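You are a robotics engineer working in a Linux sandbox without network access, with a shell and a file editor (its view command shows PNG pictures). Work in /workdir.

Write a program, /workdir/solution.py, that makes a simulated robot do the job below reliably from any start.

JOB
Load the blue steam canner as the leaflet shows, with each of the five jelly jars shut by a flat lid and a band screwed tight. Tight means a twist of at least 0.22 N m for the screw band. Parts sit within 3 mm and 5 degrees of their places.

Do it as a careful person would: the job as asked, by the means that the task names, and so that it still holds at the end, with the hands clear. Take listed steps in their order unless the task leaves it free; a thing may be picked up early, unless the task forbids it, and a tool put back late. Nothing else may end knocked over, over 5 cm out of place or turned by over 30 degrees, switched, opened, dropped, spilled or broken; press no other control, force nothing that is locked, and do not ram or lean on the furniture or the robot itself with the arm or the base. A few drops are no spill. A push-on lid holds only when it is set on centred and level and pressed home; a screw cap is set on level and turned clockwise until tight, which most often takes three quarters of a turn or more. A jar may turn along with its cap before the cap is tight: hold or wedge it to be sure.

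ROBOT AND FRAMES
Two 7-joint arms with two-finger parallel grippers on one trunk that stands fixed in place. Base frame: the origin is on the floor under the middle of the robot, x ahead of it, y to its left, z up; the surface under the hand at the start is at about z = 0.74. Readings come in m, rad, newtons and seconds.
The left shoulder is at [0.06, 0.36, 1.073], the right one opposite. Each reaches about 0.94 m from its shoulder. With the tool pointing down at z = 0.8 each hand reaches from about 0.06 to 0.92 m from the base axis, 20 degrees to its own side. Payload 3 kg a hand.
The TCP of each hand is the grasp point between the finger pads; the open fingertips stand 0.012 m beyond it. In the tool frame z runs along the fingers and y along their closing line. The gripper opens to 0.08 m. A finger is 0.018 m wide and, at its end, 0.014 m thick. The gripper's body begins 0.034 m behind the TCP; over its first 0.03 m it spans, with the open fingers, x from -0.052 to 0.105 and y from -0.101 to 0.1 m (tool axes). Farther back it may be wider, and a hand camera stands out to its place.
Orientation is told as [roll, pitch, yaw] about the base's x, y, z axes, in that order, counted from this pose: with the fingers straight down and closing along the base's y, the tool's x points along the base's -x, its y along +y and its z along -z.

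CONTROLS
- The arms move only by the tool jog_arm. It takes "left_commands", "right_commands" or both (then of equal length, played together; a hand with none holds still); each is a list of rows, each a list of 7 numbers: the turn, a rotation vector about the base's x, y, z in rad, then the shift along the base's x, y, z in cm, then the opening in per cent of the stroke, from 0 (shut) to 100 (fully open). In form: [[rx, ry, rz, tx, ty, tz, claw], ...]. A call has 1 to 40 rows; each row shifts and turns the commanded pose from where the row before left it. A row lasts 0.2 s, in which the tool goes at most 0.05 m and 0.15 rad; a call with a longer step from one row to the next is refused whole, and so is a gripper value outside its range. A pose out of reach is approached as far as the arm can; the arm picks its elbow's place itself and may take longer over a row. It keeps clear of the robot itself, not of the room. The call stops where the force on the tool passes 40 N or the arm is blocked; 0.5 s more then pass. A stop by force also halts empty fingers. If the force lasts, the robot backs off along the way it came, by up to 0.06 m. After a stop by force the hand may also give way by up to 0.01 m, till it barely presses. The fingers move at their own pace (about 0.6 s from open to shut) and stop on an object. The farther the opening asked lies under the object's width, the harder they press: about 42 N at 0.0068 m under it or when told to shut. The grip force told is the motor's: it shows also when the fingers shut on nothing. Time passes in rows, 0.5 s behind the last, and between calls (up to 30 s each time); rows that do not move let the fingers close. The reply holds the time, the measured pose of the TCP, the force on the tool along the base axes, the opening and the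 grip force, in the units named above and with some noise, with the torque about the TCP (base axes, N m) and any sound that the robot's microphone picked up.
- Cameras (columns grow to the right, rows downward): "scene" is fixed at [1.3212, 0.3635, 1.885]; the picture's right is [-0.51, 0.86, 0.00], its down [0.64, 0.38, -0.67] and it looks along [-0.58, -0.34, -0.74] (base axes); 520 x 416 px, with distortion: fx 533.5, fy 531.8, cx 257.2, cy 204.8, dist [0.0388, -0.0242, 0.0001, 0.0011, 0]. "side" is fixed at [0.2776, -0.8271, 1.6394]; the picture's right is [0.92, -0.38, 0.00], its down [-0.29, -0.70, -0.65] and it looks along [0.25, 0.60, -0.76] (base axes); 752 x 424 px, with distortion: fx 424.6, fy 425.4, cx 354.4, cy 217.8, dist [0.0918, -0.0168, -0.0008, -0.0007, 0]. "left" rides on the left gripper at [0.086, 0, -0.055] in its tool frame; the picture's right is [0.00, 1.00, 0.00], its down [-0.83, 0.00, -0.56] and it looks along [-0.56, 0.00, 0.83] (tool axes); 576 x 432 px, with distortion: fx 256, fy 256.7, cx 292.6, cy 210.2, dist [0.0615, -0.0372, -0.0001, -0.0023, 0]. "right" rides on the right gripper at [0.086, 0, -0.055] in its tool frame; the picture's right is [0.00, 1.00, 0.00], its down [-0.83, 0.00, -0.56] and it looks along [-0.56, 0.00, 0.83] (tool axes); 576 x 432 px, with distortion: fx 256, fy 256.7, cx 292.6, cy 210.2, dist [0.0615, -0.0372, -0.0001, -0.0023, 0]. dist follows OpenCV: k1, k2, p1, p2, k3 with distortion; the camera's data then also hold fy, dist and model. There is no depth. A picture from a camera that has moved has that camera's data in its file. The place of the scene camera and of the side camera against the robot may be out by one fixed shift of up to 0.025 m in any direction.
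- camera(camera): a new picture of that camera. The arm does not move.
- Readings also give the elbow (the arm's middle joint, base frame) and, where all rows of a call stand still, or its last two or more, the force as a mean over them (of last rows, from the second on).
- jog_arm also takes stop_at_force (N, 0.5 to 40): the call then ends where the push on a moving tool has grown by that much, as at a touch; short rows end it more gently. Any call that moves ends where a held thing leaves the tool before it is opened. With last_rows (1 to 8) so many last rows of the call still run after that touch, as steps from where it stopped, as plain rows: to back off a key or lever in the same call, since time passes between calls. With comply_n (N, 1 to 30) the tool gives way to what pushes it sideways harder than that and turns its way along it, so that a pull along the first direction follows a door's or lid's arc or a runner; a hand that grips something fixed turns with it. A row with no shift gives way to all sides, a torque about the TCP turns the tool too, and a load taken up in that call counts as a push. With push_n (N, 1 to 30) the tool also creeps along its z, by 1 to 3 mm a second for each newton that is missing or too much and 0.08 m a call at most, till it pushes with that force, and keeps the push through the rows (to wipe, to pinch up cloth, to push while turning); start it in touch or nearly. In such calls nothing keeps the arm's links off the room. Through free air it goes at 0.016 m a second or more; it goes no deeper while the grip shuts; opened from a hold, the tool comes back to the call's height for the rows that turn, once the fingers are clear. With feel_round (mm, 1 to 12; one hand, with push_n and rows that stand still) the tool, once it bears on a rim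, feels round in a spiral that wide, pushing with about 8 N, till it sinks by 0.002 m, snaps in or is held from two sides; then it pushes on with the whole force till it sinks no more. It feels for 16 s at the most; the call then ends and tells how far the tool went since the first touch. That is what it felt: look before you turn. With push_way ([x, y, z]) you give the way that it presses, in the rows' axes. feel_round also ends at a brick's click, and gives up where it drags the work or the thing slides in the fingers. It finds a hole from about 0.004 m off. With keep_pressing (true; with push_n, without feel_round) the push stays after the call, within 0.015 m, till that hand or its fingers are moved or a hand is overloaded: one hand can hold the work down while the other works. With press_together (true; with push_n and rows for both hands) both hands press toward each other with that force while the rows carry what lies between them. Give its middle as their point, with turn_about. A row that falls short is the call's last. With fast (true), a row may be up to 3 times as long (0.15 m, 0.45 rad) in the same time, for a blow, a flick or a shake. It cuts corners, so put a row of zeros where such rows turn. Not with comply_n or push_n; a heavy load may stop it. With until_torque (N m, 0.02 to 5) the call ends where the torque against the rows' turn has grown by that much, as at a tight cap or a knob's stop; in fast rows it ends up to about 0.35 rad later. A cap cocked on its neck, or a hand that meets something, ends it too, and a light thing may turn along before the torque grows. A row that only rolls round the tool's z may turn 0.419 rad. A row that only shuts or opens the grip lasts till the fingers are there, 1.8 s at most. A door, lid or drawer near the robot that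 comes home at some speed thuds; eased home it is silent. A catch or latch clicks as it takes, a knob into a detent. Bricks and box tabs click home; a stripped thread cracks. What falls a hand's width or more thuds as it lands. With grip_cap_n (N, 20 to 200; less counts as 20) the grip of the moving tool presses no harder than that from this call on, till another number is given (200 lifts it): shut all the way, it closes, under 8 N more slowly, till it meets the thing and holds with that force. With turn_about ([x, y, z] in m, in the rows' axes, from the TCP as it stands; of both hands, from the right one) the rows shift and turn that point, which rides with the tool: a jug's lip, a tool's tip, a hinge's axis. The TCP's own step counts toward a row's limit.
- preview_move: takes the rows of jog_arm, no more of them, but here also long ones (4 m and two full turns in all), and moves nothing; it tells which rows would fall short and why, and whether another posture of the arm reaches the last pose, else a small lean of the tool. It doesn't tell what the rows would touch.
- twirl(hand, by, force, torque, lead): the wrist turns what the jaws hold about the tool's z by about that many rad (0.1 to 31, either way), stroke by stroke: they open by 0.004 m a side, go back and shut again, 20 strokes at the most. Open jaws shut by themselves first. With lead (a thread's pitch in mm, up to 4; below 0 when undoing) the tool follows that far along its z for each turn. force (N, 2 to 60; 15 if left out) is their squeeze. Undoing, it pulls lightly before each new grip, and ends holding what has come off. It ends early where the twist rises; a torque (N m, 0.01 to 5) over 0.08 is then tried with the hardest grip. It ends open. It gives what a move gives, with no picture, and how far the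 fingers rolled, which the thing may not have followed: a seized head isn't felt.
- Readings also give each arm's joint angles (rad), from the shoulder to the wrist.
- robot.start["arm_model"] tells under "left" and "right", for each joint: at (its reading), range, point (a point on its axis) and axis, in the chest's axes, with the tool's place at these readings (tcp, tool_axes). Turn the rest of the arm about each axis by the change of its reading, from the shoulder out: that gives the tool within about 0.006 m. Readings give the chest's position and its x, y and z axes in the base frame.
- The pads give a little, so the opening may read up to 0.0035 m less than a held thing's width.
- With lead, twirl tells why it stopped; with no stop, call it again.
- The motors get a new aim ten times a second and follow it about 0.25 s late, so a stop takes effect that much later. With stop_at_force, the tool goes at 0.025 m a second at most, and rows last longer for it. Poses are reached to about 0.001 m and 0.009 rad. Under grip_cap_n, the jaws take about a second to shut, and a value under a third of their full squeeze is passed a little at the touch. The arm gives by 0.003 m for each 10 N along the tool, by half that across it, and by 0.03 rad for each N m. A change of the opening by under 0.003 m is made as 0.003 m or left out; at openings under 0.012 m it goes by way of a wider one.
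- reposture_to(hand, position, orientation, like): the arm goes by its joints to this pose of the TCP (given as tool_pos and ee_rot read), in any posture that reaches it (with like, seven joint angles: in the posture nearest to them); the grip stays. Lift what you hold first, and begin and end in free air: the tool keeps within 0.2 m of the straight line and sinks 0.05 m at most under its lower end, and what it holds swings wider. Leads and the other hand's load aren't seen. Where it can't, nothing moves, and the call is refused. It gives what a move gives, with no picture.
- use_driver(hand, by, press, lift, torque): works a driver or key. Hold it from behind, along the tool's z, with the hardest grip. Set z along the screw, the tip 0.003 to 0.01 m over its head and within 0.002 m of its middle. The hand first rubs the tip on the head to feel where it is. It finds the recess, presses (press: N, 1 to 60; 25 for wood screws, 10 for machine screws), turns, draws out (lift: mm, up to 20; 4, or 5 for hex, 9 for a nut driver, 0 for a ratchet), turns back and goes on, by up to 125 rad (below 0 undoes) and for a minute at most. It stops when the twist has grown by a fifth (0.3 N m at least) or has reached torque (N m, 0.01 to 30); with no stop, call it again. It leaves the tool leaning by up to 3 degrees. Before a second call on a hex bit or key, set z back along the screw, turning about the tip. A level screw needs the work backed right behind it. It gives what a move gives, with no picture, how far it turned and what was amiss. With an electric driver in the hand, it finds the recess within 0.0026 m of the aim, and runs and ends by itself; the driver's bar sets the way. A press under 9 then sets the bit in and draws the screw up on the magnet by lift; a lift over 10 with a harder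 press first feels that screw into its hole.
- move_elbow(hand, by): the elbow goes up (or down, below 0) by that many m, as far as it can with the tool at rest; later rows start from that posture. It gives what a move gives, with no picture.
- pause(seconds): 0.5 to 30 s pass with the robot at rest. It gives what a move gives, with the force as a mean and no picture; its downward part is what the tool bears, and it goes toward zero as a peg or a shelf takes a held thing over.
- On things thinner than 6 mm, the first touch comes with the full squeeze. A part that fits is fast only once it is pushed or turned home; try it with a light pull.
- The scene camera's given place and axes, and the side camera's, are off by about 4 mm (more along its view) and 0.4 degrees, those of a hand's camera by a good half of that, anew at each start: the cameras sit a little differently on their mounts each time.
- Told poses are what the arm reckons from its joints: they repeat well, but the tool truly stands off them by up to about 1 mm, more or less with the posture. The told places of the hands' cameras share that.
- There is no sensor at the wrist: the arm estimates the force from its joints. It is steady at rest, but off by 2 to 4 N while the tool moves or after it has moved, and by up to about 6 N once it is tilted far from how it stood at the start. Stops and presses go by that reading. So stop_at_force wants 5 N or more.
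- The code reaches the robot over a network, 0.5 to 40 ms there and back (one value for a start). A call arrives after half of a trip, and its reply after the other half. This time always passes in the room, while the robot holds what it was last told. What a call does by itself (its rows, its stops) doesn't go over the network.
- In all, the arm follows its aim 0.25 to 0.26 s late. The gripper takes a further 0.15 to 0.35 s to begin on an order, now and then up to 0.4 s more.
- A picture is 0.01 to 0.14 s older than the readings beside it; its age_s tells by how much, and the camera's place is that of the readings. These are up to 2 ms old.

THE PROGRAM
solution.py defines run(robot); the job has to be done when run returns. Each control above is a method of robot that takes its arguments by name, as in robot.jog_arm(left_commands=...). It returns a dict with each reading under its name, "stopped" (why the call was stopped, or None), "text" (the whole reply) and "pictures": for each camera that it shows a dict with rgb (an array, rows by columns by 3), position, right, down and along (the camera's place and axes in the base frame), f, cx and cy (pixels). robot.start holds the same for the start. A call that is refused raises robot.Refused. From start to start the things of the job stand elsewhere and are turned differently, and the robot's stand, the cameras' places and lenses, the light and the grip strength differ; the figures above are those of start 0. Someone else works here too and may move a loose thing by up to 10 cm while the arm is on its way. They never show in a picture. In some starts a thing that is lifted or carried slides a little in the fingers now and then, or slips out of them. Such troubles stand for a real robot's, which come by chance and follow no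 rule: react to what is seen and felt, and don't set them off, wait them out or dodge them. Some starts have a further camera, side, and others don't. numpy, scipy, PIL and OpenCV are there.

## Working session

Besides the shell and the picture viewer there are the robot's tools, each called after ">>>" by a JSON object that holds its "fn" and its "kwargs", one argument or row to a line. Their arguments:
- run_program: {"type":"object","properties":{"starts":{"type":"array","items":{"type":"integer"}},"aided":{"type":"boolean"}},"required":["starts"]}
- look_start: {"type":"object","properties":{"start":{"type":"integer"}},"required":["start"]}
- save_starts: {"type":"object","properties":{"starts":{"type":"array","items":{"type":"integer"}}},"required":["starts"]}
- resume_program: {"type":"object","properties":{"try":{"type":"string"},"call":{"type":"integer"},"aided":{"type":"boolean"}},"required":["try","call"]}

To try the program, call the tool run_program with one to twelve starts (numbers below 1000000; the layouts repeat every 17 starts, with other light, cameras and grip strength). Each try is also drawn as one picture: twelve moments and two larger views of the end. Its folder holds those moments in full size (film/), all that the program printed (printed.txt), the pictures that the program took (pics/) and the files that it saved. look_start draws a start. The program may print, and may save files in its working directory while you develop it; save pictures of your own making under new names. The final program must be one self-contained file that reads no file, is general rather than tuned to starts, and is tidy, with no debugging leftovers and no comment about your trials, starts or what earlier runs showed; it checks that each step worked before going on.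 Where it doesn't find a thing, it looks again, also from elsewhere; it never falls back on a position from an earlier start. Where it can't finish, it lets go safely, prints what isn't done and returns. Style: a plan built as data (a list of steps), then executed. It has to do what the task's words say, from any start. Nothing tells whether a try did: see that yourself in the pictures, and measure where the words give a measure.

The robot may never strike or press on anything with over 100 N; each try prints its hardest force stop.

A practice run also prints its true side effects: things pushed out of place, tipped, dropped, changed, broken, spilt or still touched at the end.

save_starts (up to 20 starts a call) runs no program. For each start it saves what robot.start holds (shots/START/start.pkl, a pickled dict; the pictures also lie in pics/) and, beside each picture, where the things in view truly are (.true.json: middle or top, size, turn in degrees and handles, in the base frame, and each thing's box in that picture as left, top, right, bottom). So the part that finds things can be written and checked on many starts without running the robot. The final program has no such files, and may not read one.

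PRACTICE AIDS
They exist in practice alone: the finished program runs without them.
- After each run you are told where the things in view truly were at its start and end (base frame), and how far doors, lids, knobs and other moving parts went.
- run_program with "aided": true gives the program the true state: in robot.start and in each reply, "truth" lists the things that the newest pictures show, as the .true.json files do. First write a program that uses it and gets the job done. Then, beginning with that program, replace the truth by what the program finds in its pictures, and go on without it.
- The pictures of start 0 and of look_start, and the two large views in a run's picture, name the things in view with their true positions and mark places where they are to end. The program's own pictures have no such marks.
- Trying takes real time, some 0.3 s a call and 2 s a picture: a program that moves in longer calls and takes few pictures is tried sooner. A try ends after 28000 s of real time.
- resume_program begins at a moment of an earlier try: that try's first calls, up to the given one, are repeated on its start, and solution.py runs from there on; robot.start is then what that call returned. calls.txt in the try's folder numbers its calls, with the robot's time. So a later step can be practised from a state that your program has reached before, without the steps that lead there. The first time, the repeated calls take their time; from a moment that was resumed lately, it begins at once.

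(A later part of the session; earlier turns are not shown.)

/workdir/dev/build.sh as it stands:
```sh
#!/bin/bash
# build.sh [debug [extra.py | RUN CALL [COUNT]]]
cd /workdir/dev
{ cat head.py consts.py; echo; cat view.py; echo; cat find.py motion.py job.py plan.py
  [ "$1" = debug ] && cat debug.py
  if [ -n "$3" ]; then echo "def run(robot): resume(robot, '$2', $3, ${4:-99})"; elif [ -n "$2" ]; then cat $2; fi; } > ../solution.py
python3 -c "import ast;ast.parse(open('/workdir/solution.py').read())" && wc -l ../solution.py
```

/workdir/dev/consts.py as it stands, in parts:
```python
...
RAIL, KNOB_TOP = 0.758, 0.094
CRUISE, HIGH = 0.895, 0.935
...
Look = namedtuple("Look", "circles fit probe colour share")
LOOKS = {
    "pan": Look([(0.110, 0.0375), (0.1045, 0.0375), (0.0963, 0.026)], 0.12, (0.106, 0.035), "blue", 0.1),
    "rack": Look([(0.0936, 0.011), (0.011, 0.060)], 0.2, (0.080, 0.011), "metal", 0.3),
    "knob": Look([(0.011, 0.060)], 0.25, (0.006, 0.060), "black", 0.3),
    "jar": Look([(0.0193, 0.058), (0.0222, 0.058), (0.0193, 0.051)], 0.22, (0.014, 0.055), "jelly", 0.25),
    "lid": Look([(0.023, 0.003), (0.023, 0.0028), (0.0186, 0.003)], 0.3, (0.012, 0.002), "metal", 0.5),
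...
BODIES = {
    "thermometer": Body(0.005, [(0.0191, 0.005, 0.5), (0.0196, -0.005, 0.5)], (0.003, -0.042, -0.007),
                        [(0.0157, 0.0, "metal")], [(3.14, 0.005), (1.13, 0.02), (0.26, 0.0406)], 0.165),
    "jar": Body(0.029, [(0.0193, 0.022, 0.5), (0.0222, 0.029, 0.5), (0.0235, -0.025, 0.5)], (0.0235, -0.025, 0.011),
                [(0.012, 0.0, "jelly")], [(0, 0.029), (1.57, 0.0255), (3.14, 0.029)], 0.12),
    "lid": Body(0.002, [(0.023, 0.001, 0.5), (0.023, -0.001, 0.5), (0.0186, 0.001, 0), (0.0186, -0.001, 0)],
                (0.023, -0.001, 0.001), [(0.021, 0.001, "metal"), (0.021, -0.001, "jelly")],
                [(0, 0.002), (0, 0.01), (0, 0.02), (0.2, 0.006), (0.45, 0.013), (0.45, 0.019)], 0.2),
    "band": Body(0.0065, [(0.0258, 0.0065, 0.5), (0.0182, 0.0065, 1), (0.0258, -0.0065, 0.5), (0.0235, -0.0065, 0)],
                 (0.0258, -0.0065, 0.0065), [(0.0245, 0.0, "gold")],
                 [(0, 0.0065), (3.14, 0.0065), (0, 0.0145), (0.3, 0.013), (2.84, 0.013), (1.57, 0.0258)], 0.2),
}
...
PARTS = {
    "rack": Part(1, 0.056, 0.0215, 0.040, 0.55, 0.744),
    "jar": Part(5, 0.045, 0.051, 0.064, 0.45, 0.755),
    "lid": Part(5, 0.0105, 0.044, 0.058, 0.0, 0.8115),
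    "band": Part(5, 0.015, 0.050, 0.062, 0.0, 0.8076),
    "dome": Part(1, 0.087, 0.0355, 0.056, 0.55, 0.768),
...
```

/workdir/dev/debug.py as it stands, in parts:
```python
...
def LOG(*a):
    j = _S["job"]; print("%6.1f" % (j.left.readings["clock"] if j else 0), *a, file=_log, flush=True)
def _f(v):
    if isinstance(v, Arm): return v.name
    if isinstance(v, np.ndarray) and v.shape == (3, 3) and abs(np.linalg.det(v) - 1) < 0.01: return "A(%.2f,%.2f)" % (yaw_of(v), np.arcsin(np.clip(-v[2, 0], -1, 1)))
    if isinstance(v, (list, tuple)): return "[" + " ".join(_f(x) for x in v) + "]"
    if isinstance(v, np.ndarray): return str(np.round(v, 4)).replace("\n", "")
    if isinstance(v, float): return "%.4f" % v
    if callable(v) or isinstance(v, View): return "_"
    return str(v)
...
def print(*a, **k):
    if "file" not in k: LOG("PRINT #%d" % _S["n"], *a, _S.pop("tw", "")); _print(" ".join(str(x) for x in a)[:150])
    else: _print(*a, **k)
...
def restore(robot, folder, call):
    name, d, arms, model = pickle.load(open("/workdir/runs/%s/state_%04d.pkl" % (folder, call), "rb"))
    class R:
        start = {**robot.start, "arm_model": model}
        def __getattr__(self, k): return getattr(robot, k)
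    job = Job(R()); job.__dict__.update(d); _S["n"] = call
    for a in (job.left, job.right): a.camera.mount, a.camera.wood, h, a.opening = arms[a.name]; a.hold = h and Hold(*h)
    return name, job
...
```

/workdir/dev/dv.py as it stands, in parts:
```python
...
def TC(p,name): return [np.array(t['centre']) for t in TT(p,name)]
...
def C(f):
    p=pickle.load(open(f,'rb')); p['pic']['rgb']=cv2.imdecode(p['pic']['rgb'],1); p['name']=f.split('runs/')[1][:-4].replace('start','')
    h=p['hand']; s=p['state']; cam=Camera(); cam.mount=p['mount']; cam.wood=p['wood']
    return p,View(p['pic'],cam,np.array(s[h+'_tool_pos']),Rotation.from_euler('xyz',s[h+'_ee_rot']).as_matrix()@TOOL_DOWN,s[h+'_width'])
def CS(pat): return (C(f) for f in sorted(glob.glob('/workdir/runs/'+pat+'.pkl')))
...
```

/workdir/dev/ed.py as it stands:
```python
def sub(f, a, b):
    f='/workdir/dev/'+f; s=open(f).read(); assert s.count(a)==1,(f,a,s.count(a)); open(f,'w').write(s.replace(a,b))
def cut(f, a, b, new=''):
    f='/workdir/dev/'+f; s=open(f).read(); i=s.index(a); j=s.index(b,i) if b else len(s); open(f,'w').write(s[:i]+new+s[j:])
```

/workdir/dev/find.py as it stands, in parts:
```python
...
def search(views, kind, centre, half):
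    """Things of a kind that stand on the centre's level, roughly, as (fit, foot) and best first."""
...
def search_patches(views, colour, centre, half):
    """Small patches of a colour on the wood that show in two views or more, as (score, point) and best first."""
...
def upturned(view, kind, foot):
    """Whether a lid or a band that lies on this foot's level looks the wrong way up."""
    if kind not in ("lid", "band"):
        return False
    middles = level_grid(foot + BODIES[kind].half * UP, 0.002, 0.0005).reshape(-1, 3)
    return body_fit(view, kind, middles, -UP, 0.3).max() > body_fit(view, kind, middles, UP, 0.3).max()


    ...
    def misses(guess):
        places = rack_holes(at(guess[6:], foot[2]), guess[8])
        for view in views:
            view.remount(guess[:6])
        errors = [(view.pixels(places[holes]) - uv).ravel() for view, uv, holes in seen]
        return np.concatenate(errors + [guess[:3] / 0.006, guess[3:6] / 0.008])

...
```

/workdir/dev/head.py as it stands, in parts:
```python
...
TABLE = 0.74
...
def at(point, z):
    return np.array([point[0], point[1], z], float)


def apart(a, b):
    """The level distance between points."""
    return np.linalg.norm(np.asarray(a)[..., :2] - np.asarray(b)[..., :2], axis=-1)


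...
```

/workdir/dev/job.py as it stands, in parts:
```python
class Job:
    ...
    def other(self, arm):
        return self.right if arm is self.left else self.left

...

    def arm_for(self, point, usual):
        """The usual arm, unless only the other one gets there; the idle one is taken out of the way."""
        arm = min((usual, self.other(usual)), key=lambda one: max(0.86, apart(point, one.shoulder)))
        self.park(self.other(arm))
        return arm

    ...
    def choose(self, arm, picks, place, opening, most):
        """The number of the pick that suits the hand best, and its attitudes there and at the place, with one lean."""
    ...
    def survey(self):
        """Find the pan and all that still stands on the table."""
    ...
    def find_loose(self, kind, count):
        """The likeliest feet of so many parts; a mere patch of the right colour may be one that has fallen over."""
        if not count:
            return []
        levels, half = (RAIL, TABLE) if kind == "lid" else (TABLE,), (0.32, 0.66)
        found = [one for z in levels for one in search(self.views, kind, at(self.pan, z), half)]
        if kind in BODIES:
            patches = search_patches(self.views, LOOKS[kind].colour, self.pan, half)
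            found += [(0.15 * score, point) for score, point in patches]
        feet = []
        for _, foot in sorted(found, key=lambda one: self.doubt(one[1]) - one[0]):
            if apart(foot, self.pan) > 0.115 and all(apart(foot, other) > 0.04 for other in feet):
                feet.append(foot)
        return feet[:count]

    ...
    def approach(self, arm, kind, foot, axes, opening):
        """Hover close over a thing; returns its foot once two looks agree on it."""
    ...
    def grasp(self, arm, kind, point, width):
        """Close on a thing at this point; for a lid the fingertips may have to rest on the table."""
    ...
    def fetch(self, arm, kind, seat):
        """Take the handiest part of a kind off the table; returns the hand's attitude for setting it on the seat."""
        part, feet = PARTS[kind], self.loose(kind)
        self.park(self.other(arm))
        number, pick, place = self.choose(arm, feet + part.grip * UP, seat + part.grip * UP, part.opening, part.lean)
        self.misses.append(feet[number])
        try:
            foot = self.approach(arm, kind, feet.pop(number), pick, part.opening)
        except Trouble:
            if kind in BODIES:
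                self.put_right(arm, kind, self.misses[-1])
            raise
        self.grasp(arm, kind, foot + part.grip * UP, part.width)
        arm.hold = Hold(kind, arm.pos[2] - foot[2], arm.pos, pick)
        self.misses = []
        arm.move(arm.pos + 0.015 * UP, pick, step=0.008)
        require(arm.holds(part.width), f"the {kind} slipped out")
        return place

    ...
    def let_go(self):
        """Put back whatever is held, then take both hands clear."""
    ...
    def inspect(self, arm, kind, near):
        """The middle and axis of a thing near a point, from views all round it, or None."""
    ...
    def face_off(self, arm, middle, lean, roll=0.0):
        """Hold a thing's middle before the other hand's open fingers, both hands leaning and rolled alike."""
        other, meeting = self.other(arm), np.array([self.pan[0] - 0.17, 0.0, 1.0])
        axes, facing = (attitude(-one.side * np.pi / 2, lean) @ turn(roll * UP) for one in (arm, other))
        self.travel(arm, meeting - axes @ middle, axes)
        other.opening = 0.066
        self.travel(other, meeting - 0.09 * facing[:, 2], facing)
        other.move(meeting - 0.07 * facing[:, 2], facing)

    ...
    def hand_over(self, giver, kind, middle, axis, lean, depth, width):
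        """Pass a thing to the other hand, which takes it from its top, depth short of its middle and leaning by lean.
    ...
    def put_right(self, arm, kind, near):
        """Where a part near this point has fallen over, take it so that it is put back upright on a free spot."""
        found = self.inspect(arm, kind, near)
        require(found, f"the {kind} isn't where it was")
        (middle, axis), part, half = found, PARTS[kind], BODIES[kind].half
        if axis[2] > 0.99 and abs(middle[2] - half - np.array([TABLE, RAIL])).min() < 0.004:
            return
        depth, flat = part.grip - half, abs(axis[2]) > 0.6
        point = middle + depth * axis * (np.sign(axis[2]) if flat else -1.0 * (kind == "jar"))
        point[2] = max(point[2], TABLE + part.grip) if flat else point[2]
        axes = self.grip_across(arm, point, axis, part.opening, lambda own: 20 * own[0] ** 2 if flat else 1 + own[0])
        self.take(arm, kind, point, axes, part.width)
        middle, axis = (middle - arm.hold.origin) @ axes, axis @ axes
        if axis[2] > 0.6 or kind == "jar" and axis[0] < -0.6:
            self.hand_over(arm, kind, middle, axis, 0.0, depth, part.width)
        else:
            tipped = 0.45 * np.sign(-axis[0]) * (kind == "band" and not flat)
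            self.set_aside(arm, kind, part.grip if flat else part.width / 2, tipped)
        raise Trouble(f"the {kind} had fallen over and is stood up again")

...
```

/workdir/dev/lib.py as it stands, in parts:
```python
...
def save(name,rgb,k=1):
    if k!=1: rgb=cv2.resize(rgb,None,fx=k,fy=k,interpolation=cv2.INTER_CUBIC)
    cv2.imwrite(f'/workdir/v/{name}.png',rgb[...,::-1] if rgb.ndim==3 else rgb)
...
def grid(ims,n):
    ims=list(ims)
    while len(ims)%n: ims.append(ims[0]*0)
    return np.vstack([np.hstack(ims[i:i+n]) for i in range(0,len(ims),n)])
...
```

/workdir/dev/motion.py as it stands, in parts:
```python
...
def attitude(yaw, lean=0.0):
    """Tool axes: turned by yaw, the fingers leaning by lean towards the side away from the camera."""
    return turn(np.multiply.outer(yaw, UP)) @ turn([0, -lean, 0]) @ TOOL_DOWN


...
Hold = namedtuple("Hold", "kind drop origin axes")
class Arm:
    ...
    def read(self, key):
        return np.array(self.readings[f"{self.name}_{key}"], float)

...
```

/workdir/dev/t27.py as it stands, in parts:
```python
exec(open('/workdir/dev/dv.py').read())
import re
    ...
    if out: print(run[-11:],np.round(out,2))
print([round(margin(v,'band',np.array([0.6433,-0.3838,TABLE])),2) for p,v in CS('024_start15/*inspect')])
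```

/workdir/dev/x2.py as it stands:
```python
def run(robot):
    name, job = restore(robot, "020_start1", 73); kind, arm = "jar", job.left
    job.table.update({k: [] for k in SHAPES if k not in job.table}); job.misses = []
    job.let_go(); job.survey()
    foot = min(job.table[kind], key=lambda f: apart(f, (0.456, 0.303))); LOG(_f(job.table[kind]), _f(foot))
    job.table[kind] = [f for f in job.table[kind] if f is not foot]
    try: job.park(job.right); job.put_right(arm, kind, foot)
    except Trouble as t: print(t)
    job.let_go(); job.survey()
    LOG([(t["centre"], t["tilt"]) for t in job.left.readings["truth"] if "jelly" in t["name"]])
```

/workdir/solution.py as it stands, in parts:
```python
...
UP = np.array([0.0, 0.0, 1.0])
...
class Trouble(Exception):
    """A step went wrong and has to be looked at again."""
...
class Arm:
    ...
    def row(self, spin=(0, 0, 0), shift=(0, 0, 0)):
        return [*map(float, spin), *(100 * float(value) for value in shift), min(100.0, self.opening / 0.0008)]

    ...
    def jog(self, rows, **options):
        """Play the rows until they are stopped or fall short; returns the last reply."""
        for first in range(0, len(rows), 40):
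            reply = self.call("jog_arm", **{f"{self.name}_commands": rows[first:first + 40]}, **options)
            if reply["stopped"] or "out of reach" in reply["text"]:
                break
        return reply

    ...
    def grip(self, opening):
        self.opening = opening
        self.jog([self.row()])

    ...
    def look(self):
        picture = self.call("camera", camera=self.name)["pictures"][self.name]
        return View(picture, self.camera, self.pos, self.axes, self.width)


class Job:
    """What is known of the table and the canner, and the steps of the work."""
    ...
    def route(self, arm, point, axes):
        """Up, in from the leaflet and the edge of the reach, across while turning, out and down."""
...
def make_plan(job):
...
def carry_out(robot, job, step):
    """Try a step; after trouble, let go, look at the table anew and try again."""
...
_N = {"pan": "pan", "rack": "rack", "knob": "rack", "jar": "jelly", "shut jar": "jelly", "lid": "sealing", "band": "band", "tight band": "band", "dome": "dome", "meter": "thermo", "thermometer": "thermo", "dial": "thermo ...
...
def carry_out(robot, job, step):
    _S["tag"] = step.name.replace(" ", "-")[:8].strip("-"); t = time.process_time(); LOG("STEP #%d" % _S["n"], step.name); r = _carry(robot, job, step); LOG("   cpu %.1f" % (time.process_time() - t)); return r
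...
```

```bash
cd /workdir/dev && ./lg 026_start1 0 900 200
```

```text
 247.5 [[0.4767 0.066 0.74 ] [0.5567 0.21 0.74 ] [0.7587 0.118 0.74 ] [0.4607 0.292 0.74 ]] [0.4607 0.292 0.74 ]
 268.1 #99 find_body jar 0.32 [0.4552 0.3018 0.7652] tilt 90.6 true [0.456, 0.303, 0.766] tilt 90
 268.1 #99 grip_across [left [0.4684 0.3108 0.7654] [-0.8272 -0.5618 -0.0109] 0.0640 _] -> A(-2.54,-0.10) 
 280.9 #104 grasp [left jar [0.4684 0.3108 0.7654] 0.0510] -> at [0.4689 0.3112 0.7651] w 0.0510 true [0.456, 0.302] z0.729 yaw -55 tilt 90
 283.9 #106 left {} [0.4685 0.3104 0.9878] yaw -2.54 F [ 2.8 -0.9 3. ] T [0.07 0.11 0.02] w 0.0410 stopped in row 6 (left hand): the held thing left the tool; the commanded pose is now the measured on
 283.9 SOUND ['heard: thud']
 283.9 PRINT #106 the left arm was stopped in row 6 (left hand): the held thing left the tool; the commanded pose is now the measured one 
 295.5 #112 left reposture_to {'hand': 'left', 'position': [0.42, 0.42, 1.05], 'orientation': [0, 0, 0], 'like': [0.0, -0.55, 0.0, 2.7, 0.0, 1.0, 0.0]} [0.42 0.4203 1.0498] yaw 0.00 F [-0.7 -0.5 1.9] 
 319.0 [([0.733, -0.128, 0.784], 0), ([14.57, -5.284, -59.994], 78), ([0.56, 0.209, 0.769], 0), ([0.477, 0.066, 0.769], 0), ([0.758, 0.121, 0.769], 0)]
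```

```bash
cd /workdir/runs && for f in $(grep -l "held thing left" 0*/log.txt); do echo "== $f"; grep -B12 "jog_arm.*held thing left" $f | grep -e " grasp " -e "held thing left" -e "^--" | grep -v PRINT | sed -e 's/  */ /g' -e 's/F \[.*w / w /' -e 's/(.*//' -e 's/true.*//' -e 's/\[ *0.*\] -> at//' | cut -c1-120; done 2>/dev/null | grep -v "^--" | head -70; grep -H -e "broken" -e "side eff" -r --include=*.txt . | head -3
```

```text
== 011_start17/log.txt
== 012_start0/log.txt
 804.3 #427 grasp [right lid  [ 0.3994 -0.4476 0.7679] w 0.0439 
 807.6 #429 right jog_arm {} [ 0.485 -0.3526 0.8945] yaw 1.51  w the measured one
== 013_start0/log.txt
 801.3 #464 grasp [right band  [ 0.4849 -0.5673 0.7554] w 0.0505 
 804.5 #466 right jog_arm {} [ 0.4921 -0.5212 0.8952] yaw 0.64  w the measured one
== 013_start4/log.txt
1112.4 #650 grasp [left dome  [0.7337 0.3881 0.8272] w 0.0355 
1114.8 #652 left jog_arm {} [0.7337 0.3882 0.9219] yaw -0.73  w the measured one
== 017_start9/log.txt
 568.7 #335 grasp [right band  [0.7512 0.0039 0.8213] w 0.0508 
 594.3 #347 grasp [right band  [0.7519 0.0049 0.8184] w 0.0510 
 612.0 #354 grasp [left jar  [0.5804 0.0009 0.9299] w 0.0515 
 801.8 #520 right jog_arm {} [ 0.5903 -0.0037 0.9719] yaw 2.61  w the measured one
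== 019_start0/log.txt
 857.4 #495 grasp [right band  [ 0.564 -0.0994 0.8195] w 0.0508 
 883.6 #508 grasp [right band  [ 0.5638 -0.0993 0.8177] w 0.0505 
 886.3 #510 right jog_arm {} [ 0.5637 -0.0988 0.967 ] yaw 2.41  w the measured one
== 019_start1/log.txt
 77.2 #35 grasp [right rack  [ 0.8325 -0.4789 0.7953] w 0.0217 
 79.8 #37 right jog_arm {} [ 0.7762 -0.4791 0.8948] yaw 0.63  w the measured one
== 019_start2/log.txt
 541.7 #343 grasp [right band  [ 0.7935 -0.0883 0.8194] w 0.0505 
 571.5 #356 grasp [right band  [ 0.7941 -0.0897 0.8193] w 0.0508 
 572.7 #357 right jog_arm {} [ 0.7944 -0.089 0.8393] yaw 2.20  w the measured one
== 020_start1/log.txt
 157.8 #81 grasp [left jar  [0.5258 0.303 0.7845] w 0.0512 
 160.8 #83 left jog_arm {} [0.5462 0.2644 0.8995] yaw -0.98  w the measured one
 214.8 #112 grasp [left jar  [0.5257 0.3015 0.7851] w 0.0510 
 217.2 #114 left jog_arm {} [0.5251 0.3014 0.9002] yaw -0.94  w the measured one
== 021_start10/log.txt
 412.1 #234 grasp [right lid  [ 0.3949 -0.4127 0.7689] w 0.0442 
 415.8 #236 right jog_arm {} [ 0.5021 -0.2645 0.8955] yaw 1.78  w the measured one
== 021_start15/log.txt
 445.9 #288 grasp [right band  [ 0.6197 -0.3872 0.7543] w 0.0512 
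 449.2 #290 right jog_arm {} [ 0.6298 -0.3198 0.8949] yaw 1.26  w the measured one
 533.9 #331 grasp [right band  [0.7514 0.0039 0.8195] w 0.0508 
 558.3 #343 grasp [right band  [0.752 0.0039 0.8182] w 0.0502 
 561.0 #345 right jog_arm {} [0.7486 0.0024 0.9649] yaw 1.36  w the measured one
== 022_start10/log.txt
 570.6 #316 grasp [right lid  [ 0.4732 -0.3092 0.7531] w 0.0442 
 571.4 #317 right jog_arm {} [ 0.4731 -0.31 0.7612] yaw 0.49  w the measured one
== 023_start10/log.txt
 577.3 #344 right jog_arm {} [ 0.4712 -0.3077 0.7671] yaw 0.71  w the measured one
== 026_start1/log.txt
 280.9 #104 grasp [left jar  [0.4689 0.3112 0.7651] w 0.0510 
 283.9 #106 left jog_arm {} [0.4685 0.3104 0.9878] yaw -2.54  w the measured one
```

```bash
cd /workdir/runs && ls 026_start1 | grep -v pkl; sed -n 112,150p 026_start1/calls.txt | cut -c1-160; for r in 019_start1 020_start1 019_start0 019_start2 021_start10 021_start15; do echo $r $(grep " slide " $r/log.txt | sed -e 's/.*slide //' -e 's/  */ /g' | awk '{printf "%s:%s ", $1, $(NF-2)}'); done
```

```text
calls.txt
film
film.png
log.txt
pics
printed.txt
solution.py
112 214.8 s jog_arm
113 216.1 s jog_arm
114 217.2 s jog_arm
115 218.3 s jog_arm
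116 221.9 s jog_arm
117 223.0 s jog_arm
118 224.1 s jog_arm
119 226.7 s jog_arm
120 226.7 s camera
121 229.3 s jog_arm
122 231.8 s jog_arm
123 231.8 s camera
124 234.2 s jog_arm
125 234.2 s camera
126 237.4 s jog_arm
127 237.4 s camera
128 240.6 s jog_arm
129 244.3 s jog_arm
130 244.3 s camera
131 247.5 s jog_arm
132 247.6 s camera
133 257.2 s jog_arm
134 257.2 s camera
135 260.8 s jog_arm
136 260.8 s camera
137 264.4 s jog_arm
138 264.4 s camera
139 268.1 s jog_arm
140 268.1 s camera
141 274.2 s jog_arm
142 275.3 s jog_arm
143 276.5 s jog_arm
144 279.2 s jog_arm
145 280.9 s jog_arm
146 282.4 s jog_arm
147 283.9 s jog_arm
148 285.1 s jog_arm
149 286.2 s jog_arm
150 287.1 s jog_arm
019_start1 rack:-0.2] jar:0.1] jar:-0.3] jar:0.7] jar:-4.8] jar:] lid:-0.2] lid:-1.1] lid:-0.4] lid:-0.4] lid:-0.2] band:-117.7] shut:-0.6] band:-0.1] shut:0.8]
020_start1 rack:-0.5] jar:-0.3]
019_start0 rack:0.3] jar:-0.1] jar:-0.1] jar:0.3] jar:0.2] jar:0.5] lid:-0.3] lid:0.5] lid:-0.3] lid:0.1] lid:0.2] band:-117.9] shut:-0.2] band:0.2] shut:-1.3] band:-0.4] shut:0.1] band:-54.5] shut:-0.4] band:-54.1] shut:0.2] dome:-0.8]
019_start2 rack:-1.1] jar:-0.4] jar:-0.3] jar:-0.1] jar:-0.1] jar:-0.6] lid:-0.4] lid:-0.5] lid:-0.4] lid:-0.3] lid:-0.3] band:-0.8] band:] band:-0.8] shut:0.1]
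021_start10 rack:-1.5] jar:-0.7] jar:-0.1] jar:-0.1] jar:-0.1] jar:-3.9] lid:0.1] lid:0.3] lid:-0.3] lid:-0.7] lid:-0.5] band:] shut:1.1] band:-53.9] shut:-0.8] band:-0.6] shut:-0.3] band:-54.9] shut:-0.5] band:-54.8] shut:0.3] dome:-1.6]
021_start15 rack:-0.2] jar:-0.5] jar:-0.8] jar:-6.9] jar:] jar:-0.4] lid:0.5] lid:-0.4] lid:] lid:0.3] lid:-0.6] band:-117.5] shut:0.3] band:]
```

```bash
cd /workdir/dev && cat > t25.py <<'EOF'
exec(open('/workdir/dev/dv.py').read())
LOOKS['up']=Look([(0.0182, 0.001), (0.0258, 0.013)], 0.25, (0.0225, 0.007), "gold", 0.4)
for run,a,b in (('021_start15',291,312),('024_start15',279,297),('025_start15',279,297)):
    P=[(p,v) for p,v in CS(run+'/*survey') if a<=int(p['name'].split('/c')[1][:4])<=b]; vs=[v for p,v in P]
    pan=at(TC(P[2][0],'pan')[0],TABLE); tr=np.array([.6435,-.3833,TABLE])
    rep=lambda s,f:'%.2f%s'%(s,'*%.0f'%(apart(f,tr)*1e3) if apart(f,tr)<.03 else '')
    print(run,len(vs))
    for k in ('band','up'): print('  search',k,[rep(s,f) for s,f in search(vs,k,pan,(.32,.66)) if apart(f,pan)>.115][:9])
    print('  patches',[rep(s,f) for s,f in search_patches(vs,'gold',pan,(.32,.66)) if apart(f,pan)>.115][:12])
EOF
python3 t25.py; grep find_loose ../runs/025_start15/log.txt | head -4 | cut -c1-200
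```

```text
021_start15 6
  search band ['0.35', '0.34', '0.34*9', '0.31', '0.30']
  search up ['0.33*1', '0.26', '0.26', '0.25', '0.24']
  patches ['0.67', '0.66*15', '0.64', '0.62', '0.59', '0.56', '0.29', '0.27', '0.11']
024_start15 6
  search band ['0.35', '0.34', '0.33*9', '0.31', '0.31']
  search up ['0.33*1', '0.26', '0.25', '0.24', '0.24']
  patches ['0.66', '0.66*15', '0.63', '0.62', '0.59', '0.57', '0.29', '0.27', '0.13']
025_start15 6
  search band ['0.36', '0.34', '0.32', '0.31']
  search up ['0.26', '0.25', '0.24', '0.24']
  patches ['0.65', '0.63', '0.62', '0.59', '0.58', '0.40', '0.39', '0.35', '0.31', '0.15', '0.12', '0.12']
 487.8 #297 find_loose [rack 0] -> [] 
 487.8 #297 find_loose [jar 0] -> [] 
 487.8 #297 find_loose [lid 0] -> [] 
 487.8 #297 find_loose [band 5] -> [[ 0.6678 -0.1693  0.74  ] [ 0.5938 -0.1293  0.74  ] [ 0.6098 -0.2813  0.74  ] [ 0.5938 -0.2093  0.74  ] [ 1.0138 -0.2433  0.74  ]] 
```

```bash
cd /workdir/dev && python3 -c "
exec(open('dv.py').read())
a=sorted(glob.glob('/workdir/runs/024_start15/*survey*'))[:6]; b=sorted(glob.glob('/workdir/runs/025_start15/*survey*'))[:6]
save('a',grid([C(f)[0]['pic']['rgb'] for f in (a[1],a[3],b[1],b[3])],2))"; grep -n -i -e band ../runs/025_start15/printed.txt | head -3; sed -n 286,296p ../runs/025_start15/calls.txt | tr '\n' ';';echo; sed -n 286,296p ../runs/024_start15/calls.txt | tr '\n' ';'
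```

```text
286 442.7 s jog_arm;287 444.2 s jog_arm;288 445.9 s jog_arm;289 447.2 s jog_arm;290 453.7 s jog_arm;291 454.8 s jog_arm;292 455.9 s jog_arm;293 457.0 s jog_arm;294 464.8 s jog_arm;295 467.3 s jog_arm;296 467.3 s camera;
286 442.7 s jog_arm;287 444.2 s jog_arm;288 445.9 s jog_arm;289 447.2 s jog_arm;290 449.2 s jog_arm;291 450.3 s jog_arm;292 451.4 s jog_arm;293 452.5 s jog_arm;294 456.6 s jog_arm;295 459.2 s jog_arm;296 459.2 s camera;
```

View /workdir/v/a.png

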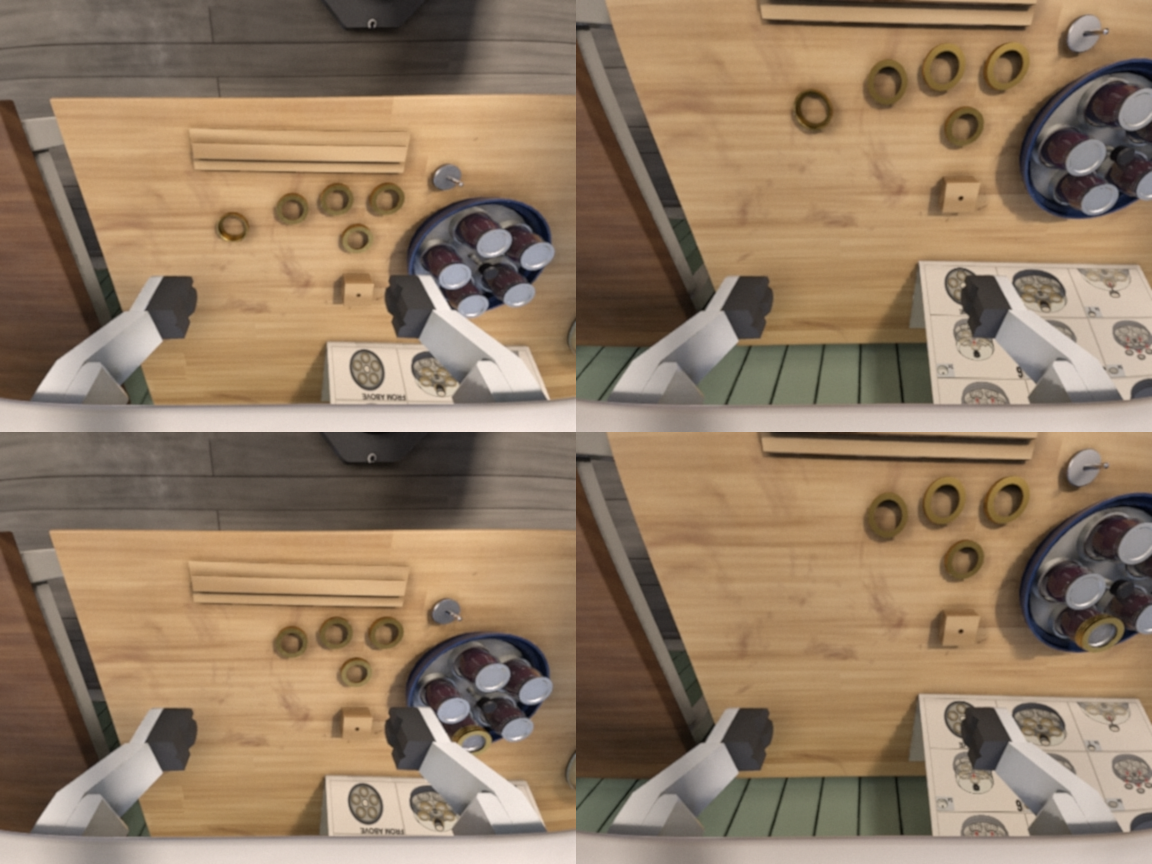

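```bash
cd /workdir/dev && cat > /tmp/e6.py <<'EOF'
exec(open('/workdir/dev/ed.py').read())
sub('job.py','''        other, meeting = self.other(arm), np.array([self.pan[0] - 0.17, 0.0, 1.0])
''','''        other, meeting = self.other(arm), np.array([self.pan[0] - 0.17, 0.0, CRUISE if lean < 1 else 1.0])
''')
EOF
python3 /tmp/e6.py; cp x2.py x2jar.py; ./build.sh debug x2jar.py; cat > x2band.py <<'EOF'
def run(robot):
    name, job = restore(robot, "021_start15", 279); kind, arm = "band", job.right
    job.let_go(); job.survey()
    foot = min(job.table[kind], key=lambda f: -sum(upturned(v, kind, f) for v in job.views)); LOG(_f(job.table[kind]), _f(foot))
    job.table[kind] = [f for f in job.table[kind] if f is not foot]
    try: job.put_right(arm, kind, foot)
    except Trouble as t: print(t)
    job.let_go(); job.survey()
    foot = max(job.table[kind], key=lambda f: f[1]); LOG(_f(foot)); job.inspect(arm, kind, foot)
EOF
```

```text
1417 ../solution.py
```

>>> {"fn": "resume_program", "kwargs": {
  "try": "020_start1",
  "call": 116,
  "aided": true
}}

```text
start 1: the program ran to its end; ended at 355 s after 66 calls; force stops 0; side effects: none; picture: runs/027_start1/film.png
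truly, at the start (base frame, m): canner pan middle [0.727, -0.069, 0.759], turned -87.0 degrees; jar rack middle [0.831, -0.478, 0.771], turned -169.0 degrees; small jelly jar middle [0.553, 0.4, 0.769], turned -177.0 degrees; flat sealing lid middle [0.519, -0.249, 0.76], turned -95.0 degrees; small jelly jar middle [0.526, 0.303, 0.769], turned -171.0 degrees; flat sealing lid middle [0.513, -0.311, 0.76], turned -95.0 degrees; small jelly jar middle [0.56, 0.209, 0.769], turned -75.0 degrees; flat sealing lid middle [0.507, -0.374, 0.76], turned -95.0 degrees; small jelly jar middle [0.477, 0.066, 0.769], turned 28.0 degrees; flat sealing lid middle [0.502, -0.437, 0.76], turned -95.0 degrees; small jelly jar middle [0.758, 0.121, 0.769], turned 35.0 degrees; flat sealing lid middle [0.496, -0.5, 0.76], turned -95.0 degrees; glass canner dome middle [0.769, 0.334, 0.787], turned 133.0 degrees; dial thermometer middle [0.6, -0.068, 0.763], turned 175.0 degrees; screw band middle [0.563, -0.128, 0.746], turned -83.0 degrees; screw band middle [0.603, -0.291, 0.746], turned -105.0 degrees
truly, at the end (base frame, m): canner pan middle [0.727, -0.069, 0.759], turned -87.0 degrees; jar rack middle [0.728, -0.069, 0.775], turned -139.0 degrees; small jelly jar middle [0.733, -0.128, 0.784], turned -171.0 degrees; flat sealing lid middle [0.519, -0.249, 0.76], turned -95.0 degrees; small jelly jar middle [0.594, 0.091, 0.769], turned -91.0 degrees; flat sealing lid middle [0.513, -0.311, 0.76], turned -95.0 degrees; small jelly jar middle [0.56, 0.209, 0.769], turned -75.0 degrees; flat sealing lid middle [0.507, -0.374, 0.76], turned -95.0 degrees; small jelly jar middle [0.477, 0.066, 0.769], turned 28.0 degrees; flat sealing lid middle [0.502, -0.437, 0.76], turned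 -95.0 degrees; small jelly jar middle [0.758, 0.121, 0.769], turned 35.0 degrees; flat sealing lid middle [0.496, -0.5, 0.76], turned -95.0 degrees; glass canner dome middle [0.769, 0.334, 0.787], turned 133.0 degrees; dial thermometer middle [0.6, -0.068, 0.763], turned 175.0 degrees; screw band middle [0.563, -0.128, 0.746], turned -83.0 degrees; screw band middle [0.603, -0.291, 0.746], turned -105.0 degrees
the jar had fallen over and is stood up again
```

```bash
cd /workdir/dev && ./lg 027_start1 0 900 200; ./build.sh debug x2band.py
```

```text
 249.8 [[0.4767 0.066 0.74 ] [0.5567 0.208 0.74 ] [0.7587 0.116 0.74 ] [0.4627 0.292 0.74 ]] [0.4627 0.292 0.74 ]
 270.2 #99 find_body jar 0.32 [0.4554 0.3018 0.7655] tilt 90.5 true [0.456, 0.303, 0.766] tilt 90
 270.2 #99 grip_across [left [0.4685 0.311 0.7656] [-0.8154 -0.5789 -0.0087] 0.0640 _] -> A(-2.52,-0.05) 
 283.3 #104 grasp [left jar [0.4685 0.311 0.7656] 0.0510] -> at [0.4684 0.3106 0.7668] w 0.0508 true [0.456, 0.302] z0.729 yaw -55 tilt 90
 294.7 #110 gauge [-0.0157 -0.0003 0.0005] [-0.9992 0. -0.0393] -> [-0.018 -0.0003 0.001 ] [-0.9921 -0.0683 0.1054] [ 0.559 -0.0028 0.8964] tilt 51.9 true [0.56, -0.001, 0.895] tilt 46
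 300.7 #114 grasp [right jar [ 0.559 -0.0139 0.908 ] 0.0510] -> at [ 0.56 -0.014 0.9079] w 0.0505 true [0.559, -0.001] z0.849 yaw -27 tilt 46
 301.8 #115 set_aside [right jar 0.0450 0.0000] -> [[0.5937 0.09 0.785 ] A(0.59,-0.00)]
 303.8 PRINT #116 the jar had fallen over and is stood up again 
 311.5 #119 left reposture_to {'hand': 'left', 'position': [0.42, 0.42, 1.05], 'orientation': [0, 0, 0], 'like': [0.0, -0.55, 0.0, 2.7, 0.0, 1.0, 0.0]} [0.4198 0.42 1.0499] yaw 0.00 F [2.2 0.3 3.7] T 
 331.1 #125 right reposture_to {'hand': 'right', 'position': [0.42, -0.42, 1.05], 'orientation': [0, 0, 0], 'like': [0.0, -0.55, 0.0, 2.7, 0.0, 1.0, 0.0]} [ 0.4204 -0.4199 1.0499] yaw 0.00 F [-0.4 -0.
 354.5 [([0.733, -0.128, 0.784], 0), ([0.594, 0.091, 0.769], 0), ([0.56, 0.209, 0.769], 0), ([0.477, 0.066, 0.769], 0), ([0.758, 0.121, 0.769], 0)]
1416 ../solution.py
```

>>> {"fn": "resume_program", "kwargs": {
  "try": "021_start15",
  "call": 293,
  "aided": true
}}

```text
start 15: the program ran to its end; ended at 570 s after 52 calls; force stops 0; side effects: none; picture: runs/028_start15/film.png
truly, at the start (base frame, m): canner pan middle [0.694, 0.02, 0.759], turned -90.0 degrees; jar rack middle [0.767, -0.353, 0.771], turned -94.0 degrees; small jelly jar middle [0.634, 0.388, 0.769], turned -103.0 degrees; flat sealing lid middle [0.521, -0.145, 0.76], turned -91.0 degrees; small jelly jar middle [0.533, 0.44, 0.769], turned -13.0 degrees; flat sealing lid middle [0.52, -0.208, 0.76], turned -91.0 degrees; small jelly jar middle [0.613, 0.298, 0.769], turned -24.0 degrees; flat sealing lid middle [0.518, -0.271, 0.76], turned -91.0 degrees; small jelly jar middle [0.51, 0.168, 0.769], turned -70.0 degrees; flat sealing lid middle [0.517, -0.334, 0.76],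 turned -91.0 degrees; small jelly jar middle [0.597, 0.207, 0.769], turned -158.0 degrees; flat sealing lid middle [0.515, -0.397, 0.76], turned -91.0 degrees; glass canner dome middle [0.872, 0.387, 0.787], turned -70.0 degrees; dial thermometer middle [0.56, -0.044, 0.763], turned 154.0 degrees; screw band middle [0.595, -0.13, 0.746], turned -90.0 degrees; screw band middle [0.595, -0.21, 0.746], turned -90.0 degrees
truly, at the end (base frame, m): canner pan middle [0.694, 0.02, 0.759], turned -90.0 degrees; jar rack middle [0.696, 0.022, 0.775], turned -145.0 degrees; small jelly jar middle [0.638, 0.003, 0.784], turned 129.0 degrees; flat sealing lid middle [0.638, 0.003, 0.813], turned 134.0 degrees; small jelly jar middle [0.694, -0.038, 0.784], turned -76.0 degrees; flat sealing lid middle [0.695, -0.038, 0.813], turned -91.0 degrees; small jelly jar middle [0.753, 0.003, 0.784], turned -155.0 degrees; flat sealing lid middle [0.753, 0.004, 0.813], turned -109.0 degrees; small jelly jar middle [0.731, 0.069, 0.784], turned -132.0 degrees; flat sealing lid middle [0.659, 0.071, 0.813], turned -154.0 degrees; small jelly jar middle [0.66, 0.071, 0.784], turned 139.0 degrees; flat sealing lid middle [0.73, 0.069, 0.813], turned 151.0 degrees; glass canner dome middle [0.872, 0.387, 0.787], turned -70.0 degrees; dial thermometer middle [0.56, -0.044, 0.763], turned 154.0 degrees; screw band middle [0.595, -0.13, 0.746], turned -90.0 degrees; screw band middle [0.595, -0.21, 0.746], turned -90.0 degrees
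```

```bash
cd /workdir/dev && ./lg 028_start15 0 900 200
```

```text
 490.9 [[ 0.6678 -0.1693 0.74 ] [ 0.5938 -0.1293 0.74 ] [ 0.6098 -0.2813 0.74 ] [ 0.5938 -0.2093 0.74 ] [ 1.0138 -0.2433 0.74 ]] [ 0.6098 -0.2813 0.74 ]
 510.5 #305 find_body band 0.47 [ 0.6103 -0.2818 0.7465] tilt 0.0 true [0.595, -0.21, 0.746] tilt 0
 546.3 [0.9518 0.4727 0.74 ]
 569.8 #331 find_body band 0.15 [0.9468 0.4332 0.7566] tilt 24.5 true [0.595, -0.13, 0.746] tilt 0
```

```bash
cd /workdir/dev && python3 - <<'EOF'
exec(open('/workdir/dev/ed.py').read())
sub('consts.py','(0.45, 0.019)], 0.2),','(0.45, 0.019)], 0.25),')
sub('consts.py','(1.57, 0.0258)], 0.2),','(1.57, 0.0258)], 0.25),')
EOF
cat > xdrop.py <<'EOF'
_low = Job.lower; _D = {"drop": False}; _rng = np.random.default_rng(SEED)
def __low(j, arm, seat, axes, hover, *a):
    if _D["drop"]:
        _D["drop"] = False; kind = arm.hold.kind; start = arm.pos
        rows = arm.rows(j.route(arm, seat + (arm.hold.drop + hover) * UP, axes), 0.045)[:int(_rng.integers(2, 5))]
        tip = _rng.uniform(-0.14, 0.14, 2); arm.jog(rows)
        arm.jog([arm.row((*tip, 0))] * 5); arm.grip(0.07); arm.hold = None; arm.jog([arm.row((*-tip, 0))] * 5); arm.look()
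        LOG("DROPPED", kind, _f(start), _f(arm.pos), [(t["centre"], t["tilt"]) for t in j.left.readings["truth"] if _N[kind] in t["name"] and t["centre"][2] < 0.8])
        raise Trouble("dropped")
    return _low(j, arm, seat, axes, hover, *a)
Job.lower = __low
def run(robot):
    name, job = restore(robot, FOLDER, CALL); plan = make_plan(job); i = [s.name for s in plan].index(name)
    for s in plan[i:]:
        if "on its jar" in s.name:
            _D["drop"] = True
            if not carry_out(robot, job, s): break
    job.let_go()
EOF
mk() { sed -e "s/SEED/$3/; s/FOLDER/'$1'/; s/CALL/$2/" xdrop.py > x4.py; ./build.sh debug x4.py; }; grep "STEP.*lid 1" ../runs/021_start{3,14,16}/log.txt; mk 021_start16 $(grep "STEP.*lid 1" ../runs/021_start16/log.txt | sed 's/.*#\([0-9]*\).*/\1/') 1; grep -n "restore(robot, '" ../solution.py
```

```text
../runs/021_start3/log.txt: 266.3 STEP #152 lid 1 on its jar
../runs/021_start14/log.txt: 323.0 STEP #182 lid 1 on its jar
../runs/021_start16/log.txt: 267.5 STEP #153 lid 1 on its jar
1425 ../solution.py
1420:    name, job = restore(robot, '021_start16', 153); plan = make_plan(job); i = [s.name for s in plan].index(name)
```

>>> {"fn": "resume_program", "kwargs": {
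  "try": "021_start16",
  "call": 153,
  "aided": true
}}

```text
start 16: the program ran to its end; ended at 941 s after 380 calls; force stops 0; side effects: jc flat on the floor; picture: runs/029_start16/film.png
truly, at the start (base frame, m): canner pan middle [0.583, -0.022, 0.759], turned -88.0 degrees; jar rack middle [0.653, -0.452, 0.771], turned 178.0 degrees; small jelly jar middle [0.539, 0.27, 0.769], turned 28.0 degrees; flat sealing lid middle [0.401, -0.131, 0.76], turned -89.0 degrees; small jelly jar middle [0.411, 0.297, 0.769], turned -147.0 degrees; flat sealing lid middle [0.402, -0.194, 0.76], turned -89.0 degrees; small jelly jar middle [0.407, 0.165, 0.769], turned -88.0 degrees; flat sealing lid middle [0.404, -0.257, 0.76], turned -89.0 degrees; small jelly jar middle [0.395, -0.022, 0.769], turned 62.0 degrees; flat sealing lid middle [0.405, -0.32, 0.76], turned -89.0 degrees; small jelly jar middle [0.639, 0.156, 0.769], turned -93.0 degrees; flat sealing lid middle [0.406, -0.383, 0.76], turned -89.0 degrees; glass canner dome middle [0.717, 0.355, 0.787], turned -15.0 degrees; dial thermometer middle [0.739, -0.298, 0.763], turned -176.0 degrees; screw band middle [0.495, -0.18, 0.746], turned -90.0 degrees; screw band middle [0.512, -0.248, 0.746], turned -90.0 degrees
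truly, at the end (base frame, m): canner pan middle [0.583, -0.022, 0.759], turned -88.0 degrees; jar rack middle [0.584, -0.021, 0.775], turned -140.0 degrees; small jelly jar middle [0.588, -0.082, 0.784], turned -13.0 degrees; flat sealing lid middle [0.615, 0.029, 0.813], turned -41.0 degrees; small jelly jar middle [0.643, -0.036, 0.784], turned -159.0 degrees; flat sealing lid middle [0.546, 0.024, 0.813], turned -131.0 degrees; small jelly jar middle [0.546, 0.024, 0.784], turned -64.0 degrees; flat sealing lid middle [0.21, -0.303, 0.002], turned -135.0 degrees; small jelly jar middle [0.53, -0.043, 0.784], turned 123.0 degrees; flat sealing lid middle [0.588, -0.082, 0.813], turned 176.0 degrees; small jelly jar middle [0.616, 0.03, 0.784], turned -142.0 degrees; flat sealing lid middle [0.643, -0.035, 0.813], turned -102.0 degrees; glass canner dome middle [0.717, 0.355, 0.787], turned -15.0 degrees; dial thermometer middle [0.739, -0.298, 0.763], turned -176.0 degrees; screw band middle [0.495, -0.18, 0.746], turned -90.0 degrees; screw band middle [0.512, -0.248, 0.746], turned -90.0 degrees
lid 1 on its jar: row 1 steps farther than a row can; nothing moved
lid 2 on its jar: dropped
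lid 3 on its jar: dropped
lid 4 on its jar: dropped
lid 5 on its jar: the right hand has no room or reach there
lid 5 on its jar: the lid is moving
lid 5 on its jar: the right hand has no room or reach there
lid 5 on its jar: the right hand has no room or reach there
lid 5 on its jar: the right hand has no room or reach there
lid 5 on its jar: the right hand has no room or reach there
lid 5 on its jar: the right hand has no room or reach there
lid 5 on its jar: the right hand has no room or reach there
```

```bash
cd /workdir/dev && grep -e STEP -e DROPPED -e PRINT -e find_body -e gauge -e "passed its" -e Error ../runs/029_start16/log.txt | sed -e 's/  */ /g' | cut -c1-220
```

```text
 267.5 STEP #153 lid 1 on its jar
 291.5 PRINT #167 lid 1 on its jar: row 1 steps farther than a row can; nothing moved 
 368.8 STEP #210 lid 2 on its jar
 390.4 DROPPED lid [ 0.4059 -0.3835 0.7833] [ 0.4054 -0.383 0.8953] [([0.402, -0.194, 0.76], 0), ([0.404, -0.257, 0.76], 0), ([0.405, -0.32, 0.76], 0), ([0.411, -0.368, 0.76], 0)]
 390.4 PRINT #226 lid 2 on its jar: dropped 
 458.5 STEP #266 lid 3 on its jar
 479.3 DROPPED lid [ 0.4024 -0.1949 0.7839] [ 0.4022 -0.1954 0.8938] [([0.403, -0.193, 0.76], 0), ([0.404, -0.257, 0.76], 0), ([0.405, -0.32, 0.76], 0)]
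 479.3 PRINT #282 lid 3 on its jar: dropped 
 547.0 STEP #322 lid 4 on its jar
 569.3 DROPPED lid [ 0.4038 -0.2575 0.7828] [ 0.4042 -0.2579 0.8954] [([0.21, -0.303, 0.002], 0), ([0.405, -0.32, 0.76], 0)]
 569.3 PRINT #338 lid 4 on its jar: dropped 
 641.0 STEP #379 lid 5 on its jar
 641.0 PRINT #379 lid 5 on its jar: the right hand has no room or reach there 
 708.3 #412 find_body lid 0.30 [ 0.7391 -0.2985 0.7417] tilt 1.7 true [0.588, -0.082, 0.813] tilt 0
 708.3 PRINT #412 lid 5 on its jar: the lid is moving 
 754.4 PRINT #432 lid 5 on its jar: the right hand has no room or reach there 
 790.8 PRINT #451 lid 5 on its jar: the right hand has no room or reach there 
 827.5 PRINT #470 lid 5 on its jar: the right hand has no room or reach there 
 865.4 PRINT #490 lid 5 on its jar: the right hand has no room or reach there 
 901.6 PRINT #509 lid 5 on its jar: the right hand has no room or reach there 
 936.9 PRINT #528 lid 5 on its jar: the right hand has no room or reach there 
```

```bash
cd /workdir/dev && cat > /tmp/e7.py <<'EOF'
exec(open('/workdir/dev/ed.py').read())
sub('consts.py','(0.45, 0.019)], 0.25),','(0.45, 0.019)], 0.33),')
cut('job.py','''        number, pick, place = self.choose(arm, feet + part.grip''','''        self.grasp(arm, kind, foot + part.grip''','''        foot = feet[0]
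        try:
            number, pick, place = self.choose(arm, feet + part.grip * UP, seat + part.grip * UP, part.opening, part.lean)
            foot = feet.pop(number)
            foot = self.approach(arm, kind, foot, pick, part.opening)
        except Trouble:
            self.misses.append(foot)
            if kind in BODIES:
                self.put_right(self.arm_for(foot, arm, 0.78), kind, foot)
            raise
''')
sub('job.py','''    def arm_for(self, point, usual):''','''    def arm_for(self, point, usual, reach=0.86):''')
sub('job.py','max(0.86, apart(point, one.shoulder))','max(reach, apart(point, one.shoulder))')
sub('job.py','''        if axis[2] > 0.99 and abs(middle[2] - half - np.array([TABLE, RAIL])).min() < 0.004:
            return
''','''        if axis[2] > 0.99 and kind == "lid" and abs(middle[2] - half - RAIL) < 0.004:
            return
        self.table[kind] = [foot for foot in self.table[kind] if apart(foot, middle) > 0.03]
''')
sub('job.py','''            if apart(foot, self.pan) > 0.115 and all(apart(foot, other) > 0.04 for other in feet):
''','''            near = min(apart(foot, arm.shoulder) for arm in (self.left, self.right)) < 0.92
            if near and apart(foot, self.pan) > 0.115 and all(apart(foot, other) > 0.04 for other in feet):
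''')
EOF
python3 /tmp/e7.py; cat > xdrop.py <<'EOF'
_low = Job.lower; _D = {"drop": None}
CASES = {"lid 1": (1, 0.0, 0), "lid 2": (0, 0.022, 0), "lid 3": (1, 0.026, 0), "lid 4": (0, 0.043, 0), "lid 5": (1, 0.043, 0),
         "band 1": (1, 0.06, 0), "band 2": (1, 0.042, 0), "band 3": (0, 0.04, 0), "band 4": (1, 0.0, 0), "band 5": (0, None, 1)}
def __low(j, arm, seat, axes, hover, *a):
    if _D["drop"]:
        (flip, off, edge), _D["drop"] = _D["drop"], None; kind = arm.hold.kind; part = PARTS[kind]; depth = part.grip - BODIES[kind].half
        spot = np.array([0.401 + (off or 0), -0.131, RAIL + 0.016]) if off is not None else np.array([0.45, 0.1, TABLE + 0.032])
        if off and off > 0.05: spot = np.array([0.45, 0.05, 0.757])
        if flip:
            g = Job.gauge; Job.gauge = lambda j, a, k, m, x: (m, x)
            arm = j.hand_over(arm, kind, depth * UP, UP, 0.0, depth, part.width)[0]; Job.gauge = g
        arm.hold = Hold(kind, 0, spot, attitude(0.0 if off and kind == "lid" or kind == "band" and off else np.pi / 2 * -arm.side, 0))
        if edge:
            arm.hold = Hold(kind, 0, spot + 0.03 * UP, attitude(np.pi, -1.35))
        j.let_go(); j.right.look()
        LOG("DROPPED", kind, [(t["centre"], t["tilt"]) for t in j.left.readings["truth"] if _N[kind] in t["name"] and t["centre"][2] < 0.8])
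        _D["spot"] = spot
        raise Trouble("dropped")
    return _low(j, arm, seat, axes, hover, *a)
Job.lower = __low
_choose = Job.choose
def __choose(j, arm, picks, *a):
    n = int(np.argmin(apart(picks, _D.get("spot", (0.401, -0.131)))))
    return (n, *_choose(j, arm, [picks[n]], *a)[1:])
Job.choose = __choose
def run(robot):
    name, job = restore(robot, FOLDER, CALL); plan = make_plan(job); i = [s.name for s in plan].index(name)
    for s in plan[i:]:
        if "on its jar" in s.name:
            _D["drop"] = CASES[s.name[:-11]]; _D.pop("spot", 0)
            if not carry_out(robot, job, s): break
    job.let_go()
EOF
sed -e "s/FOLDER/'021_start16'/; s/CALL/153/" xdrop.py > x4.py; ./build.sh debug x4.py
```

```text
1443 ../solution.py
```

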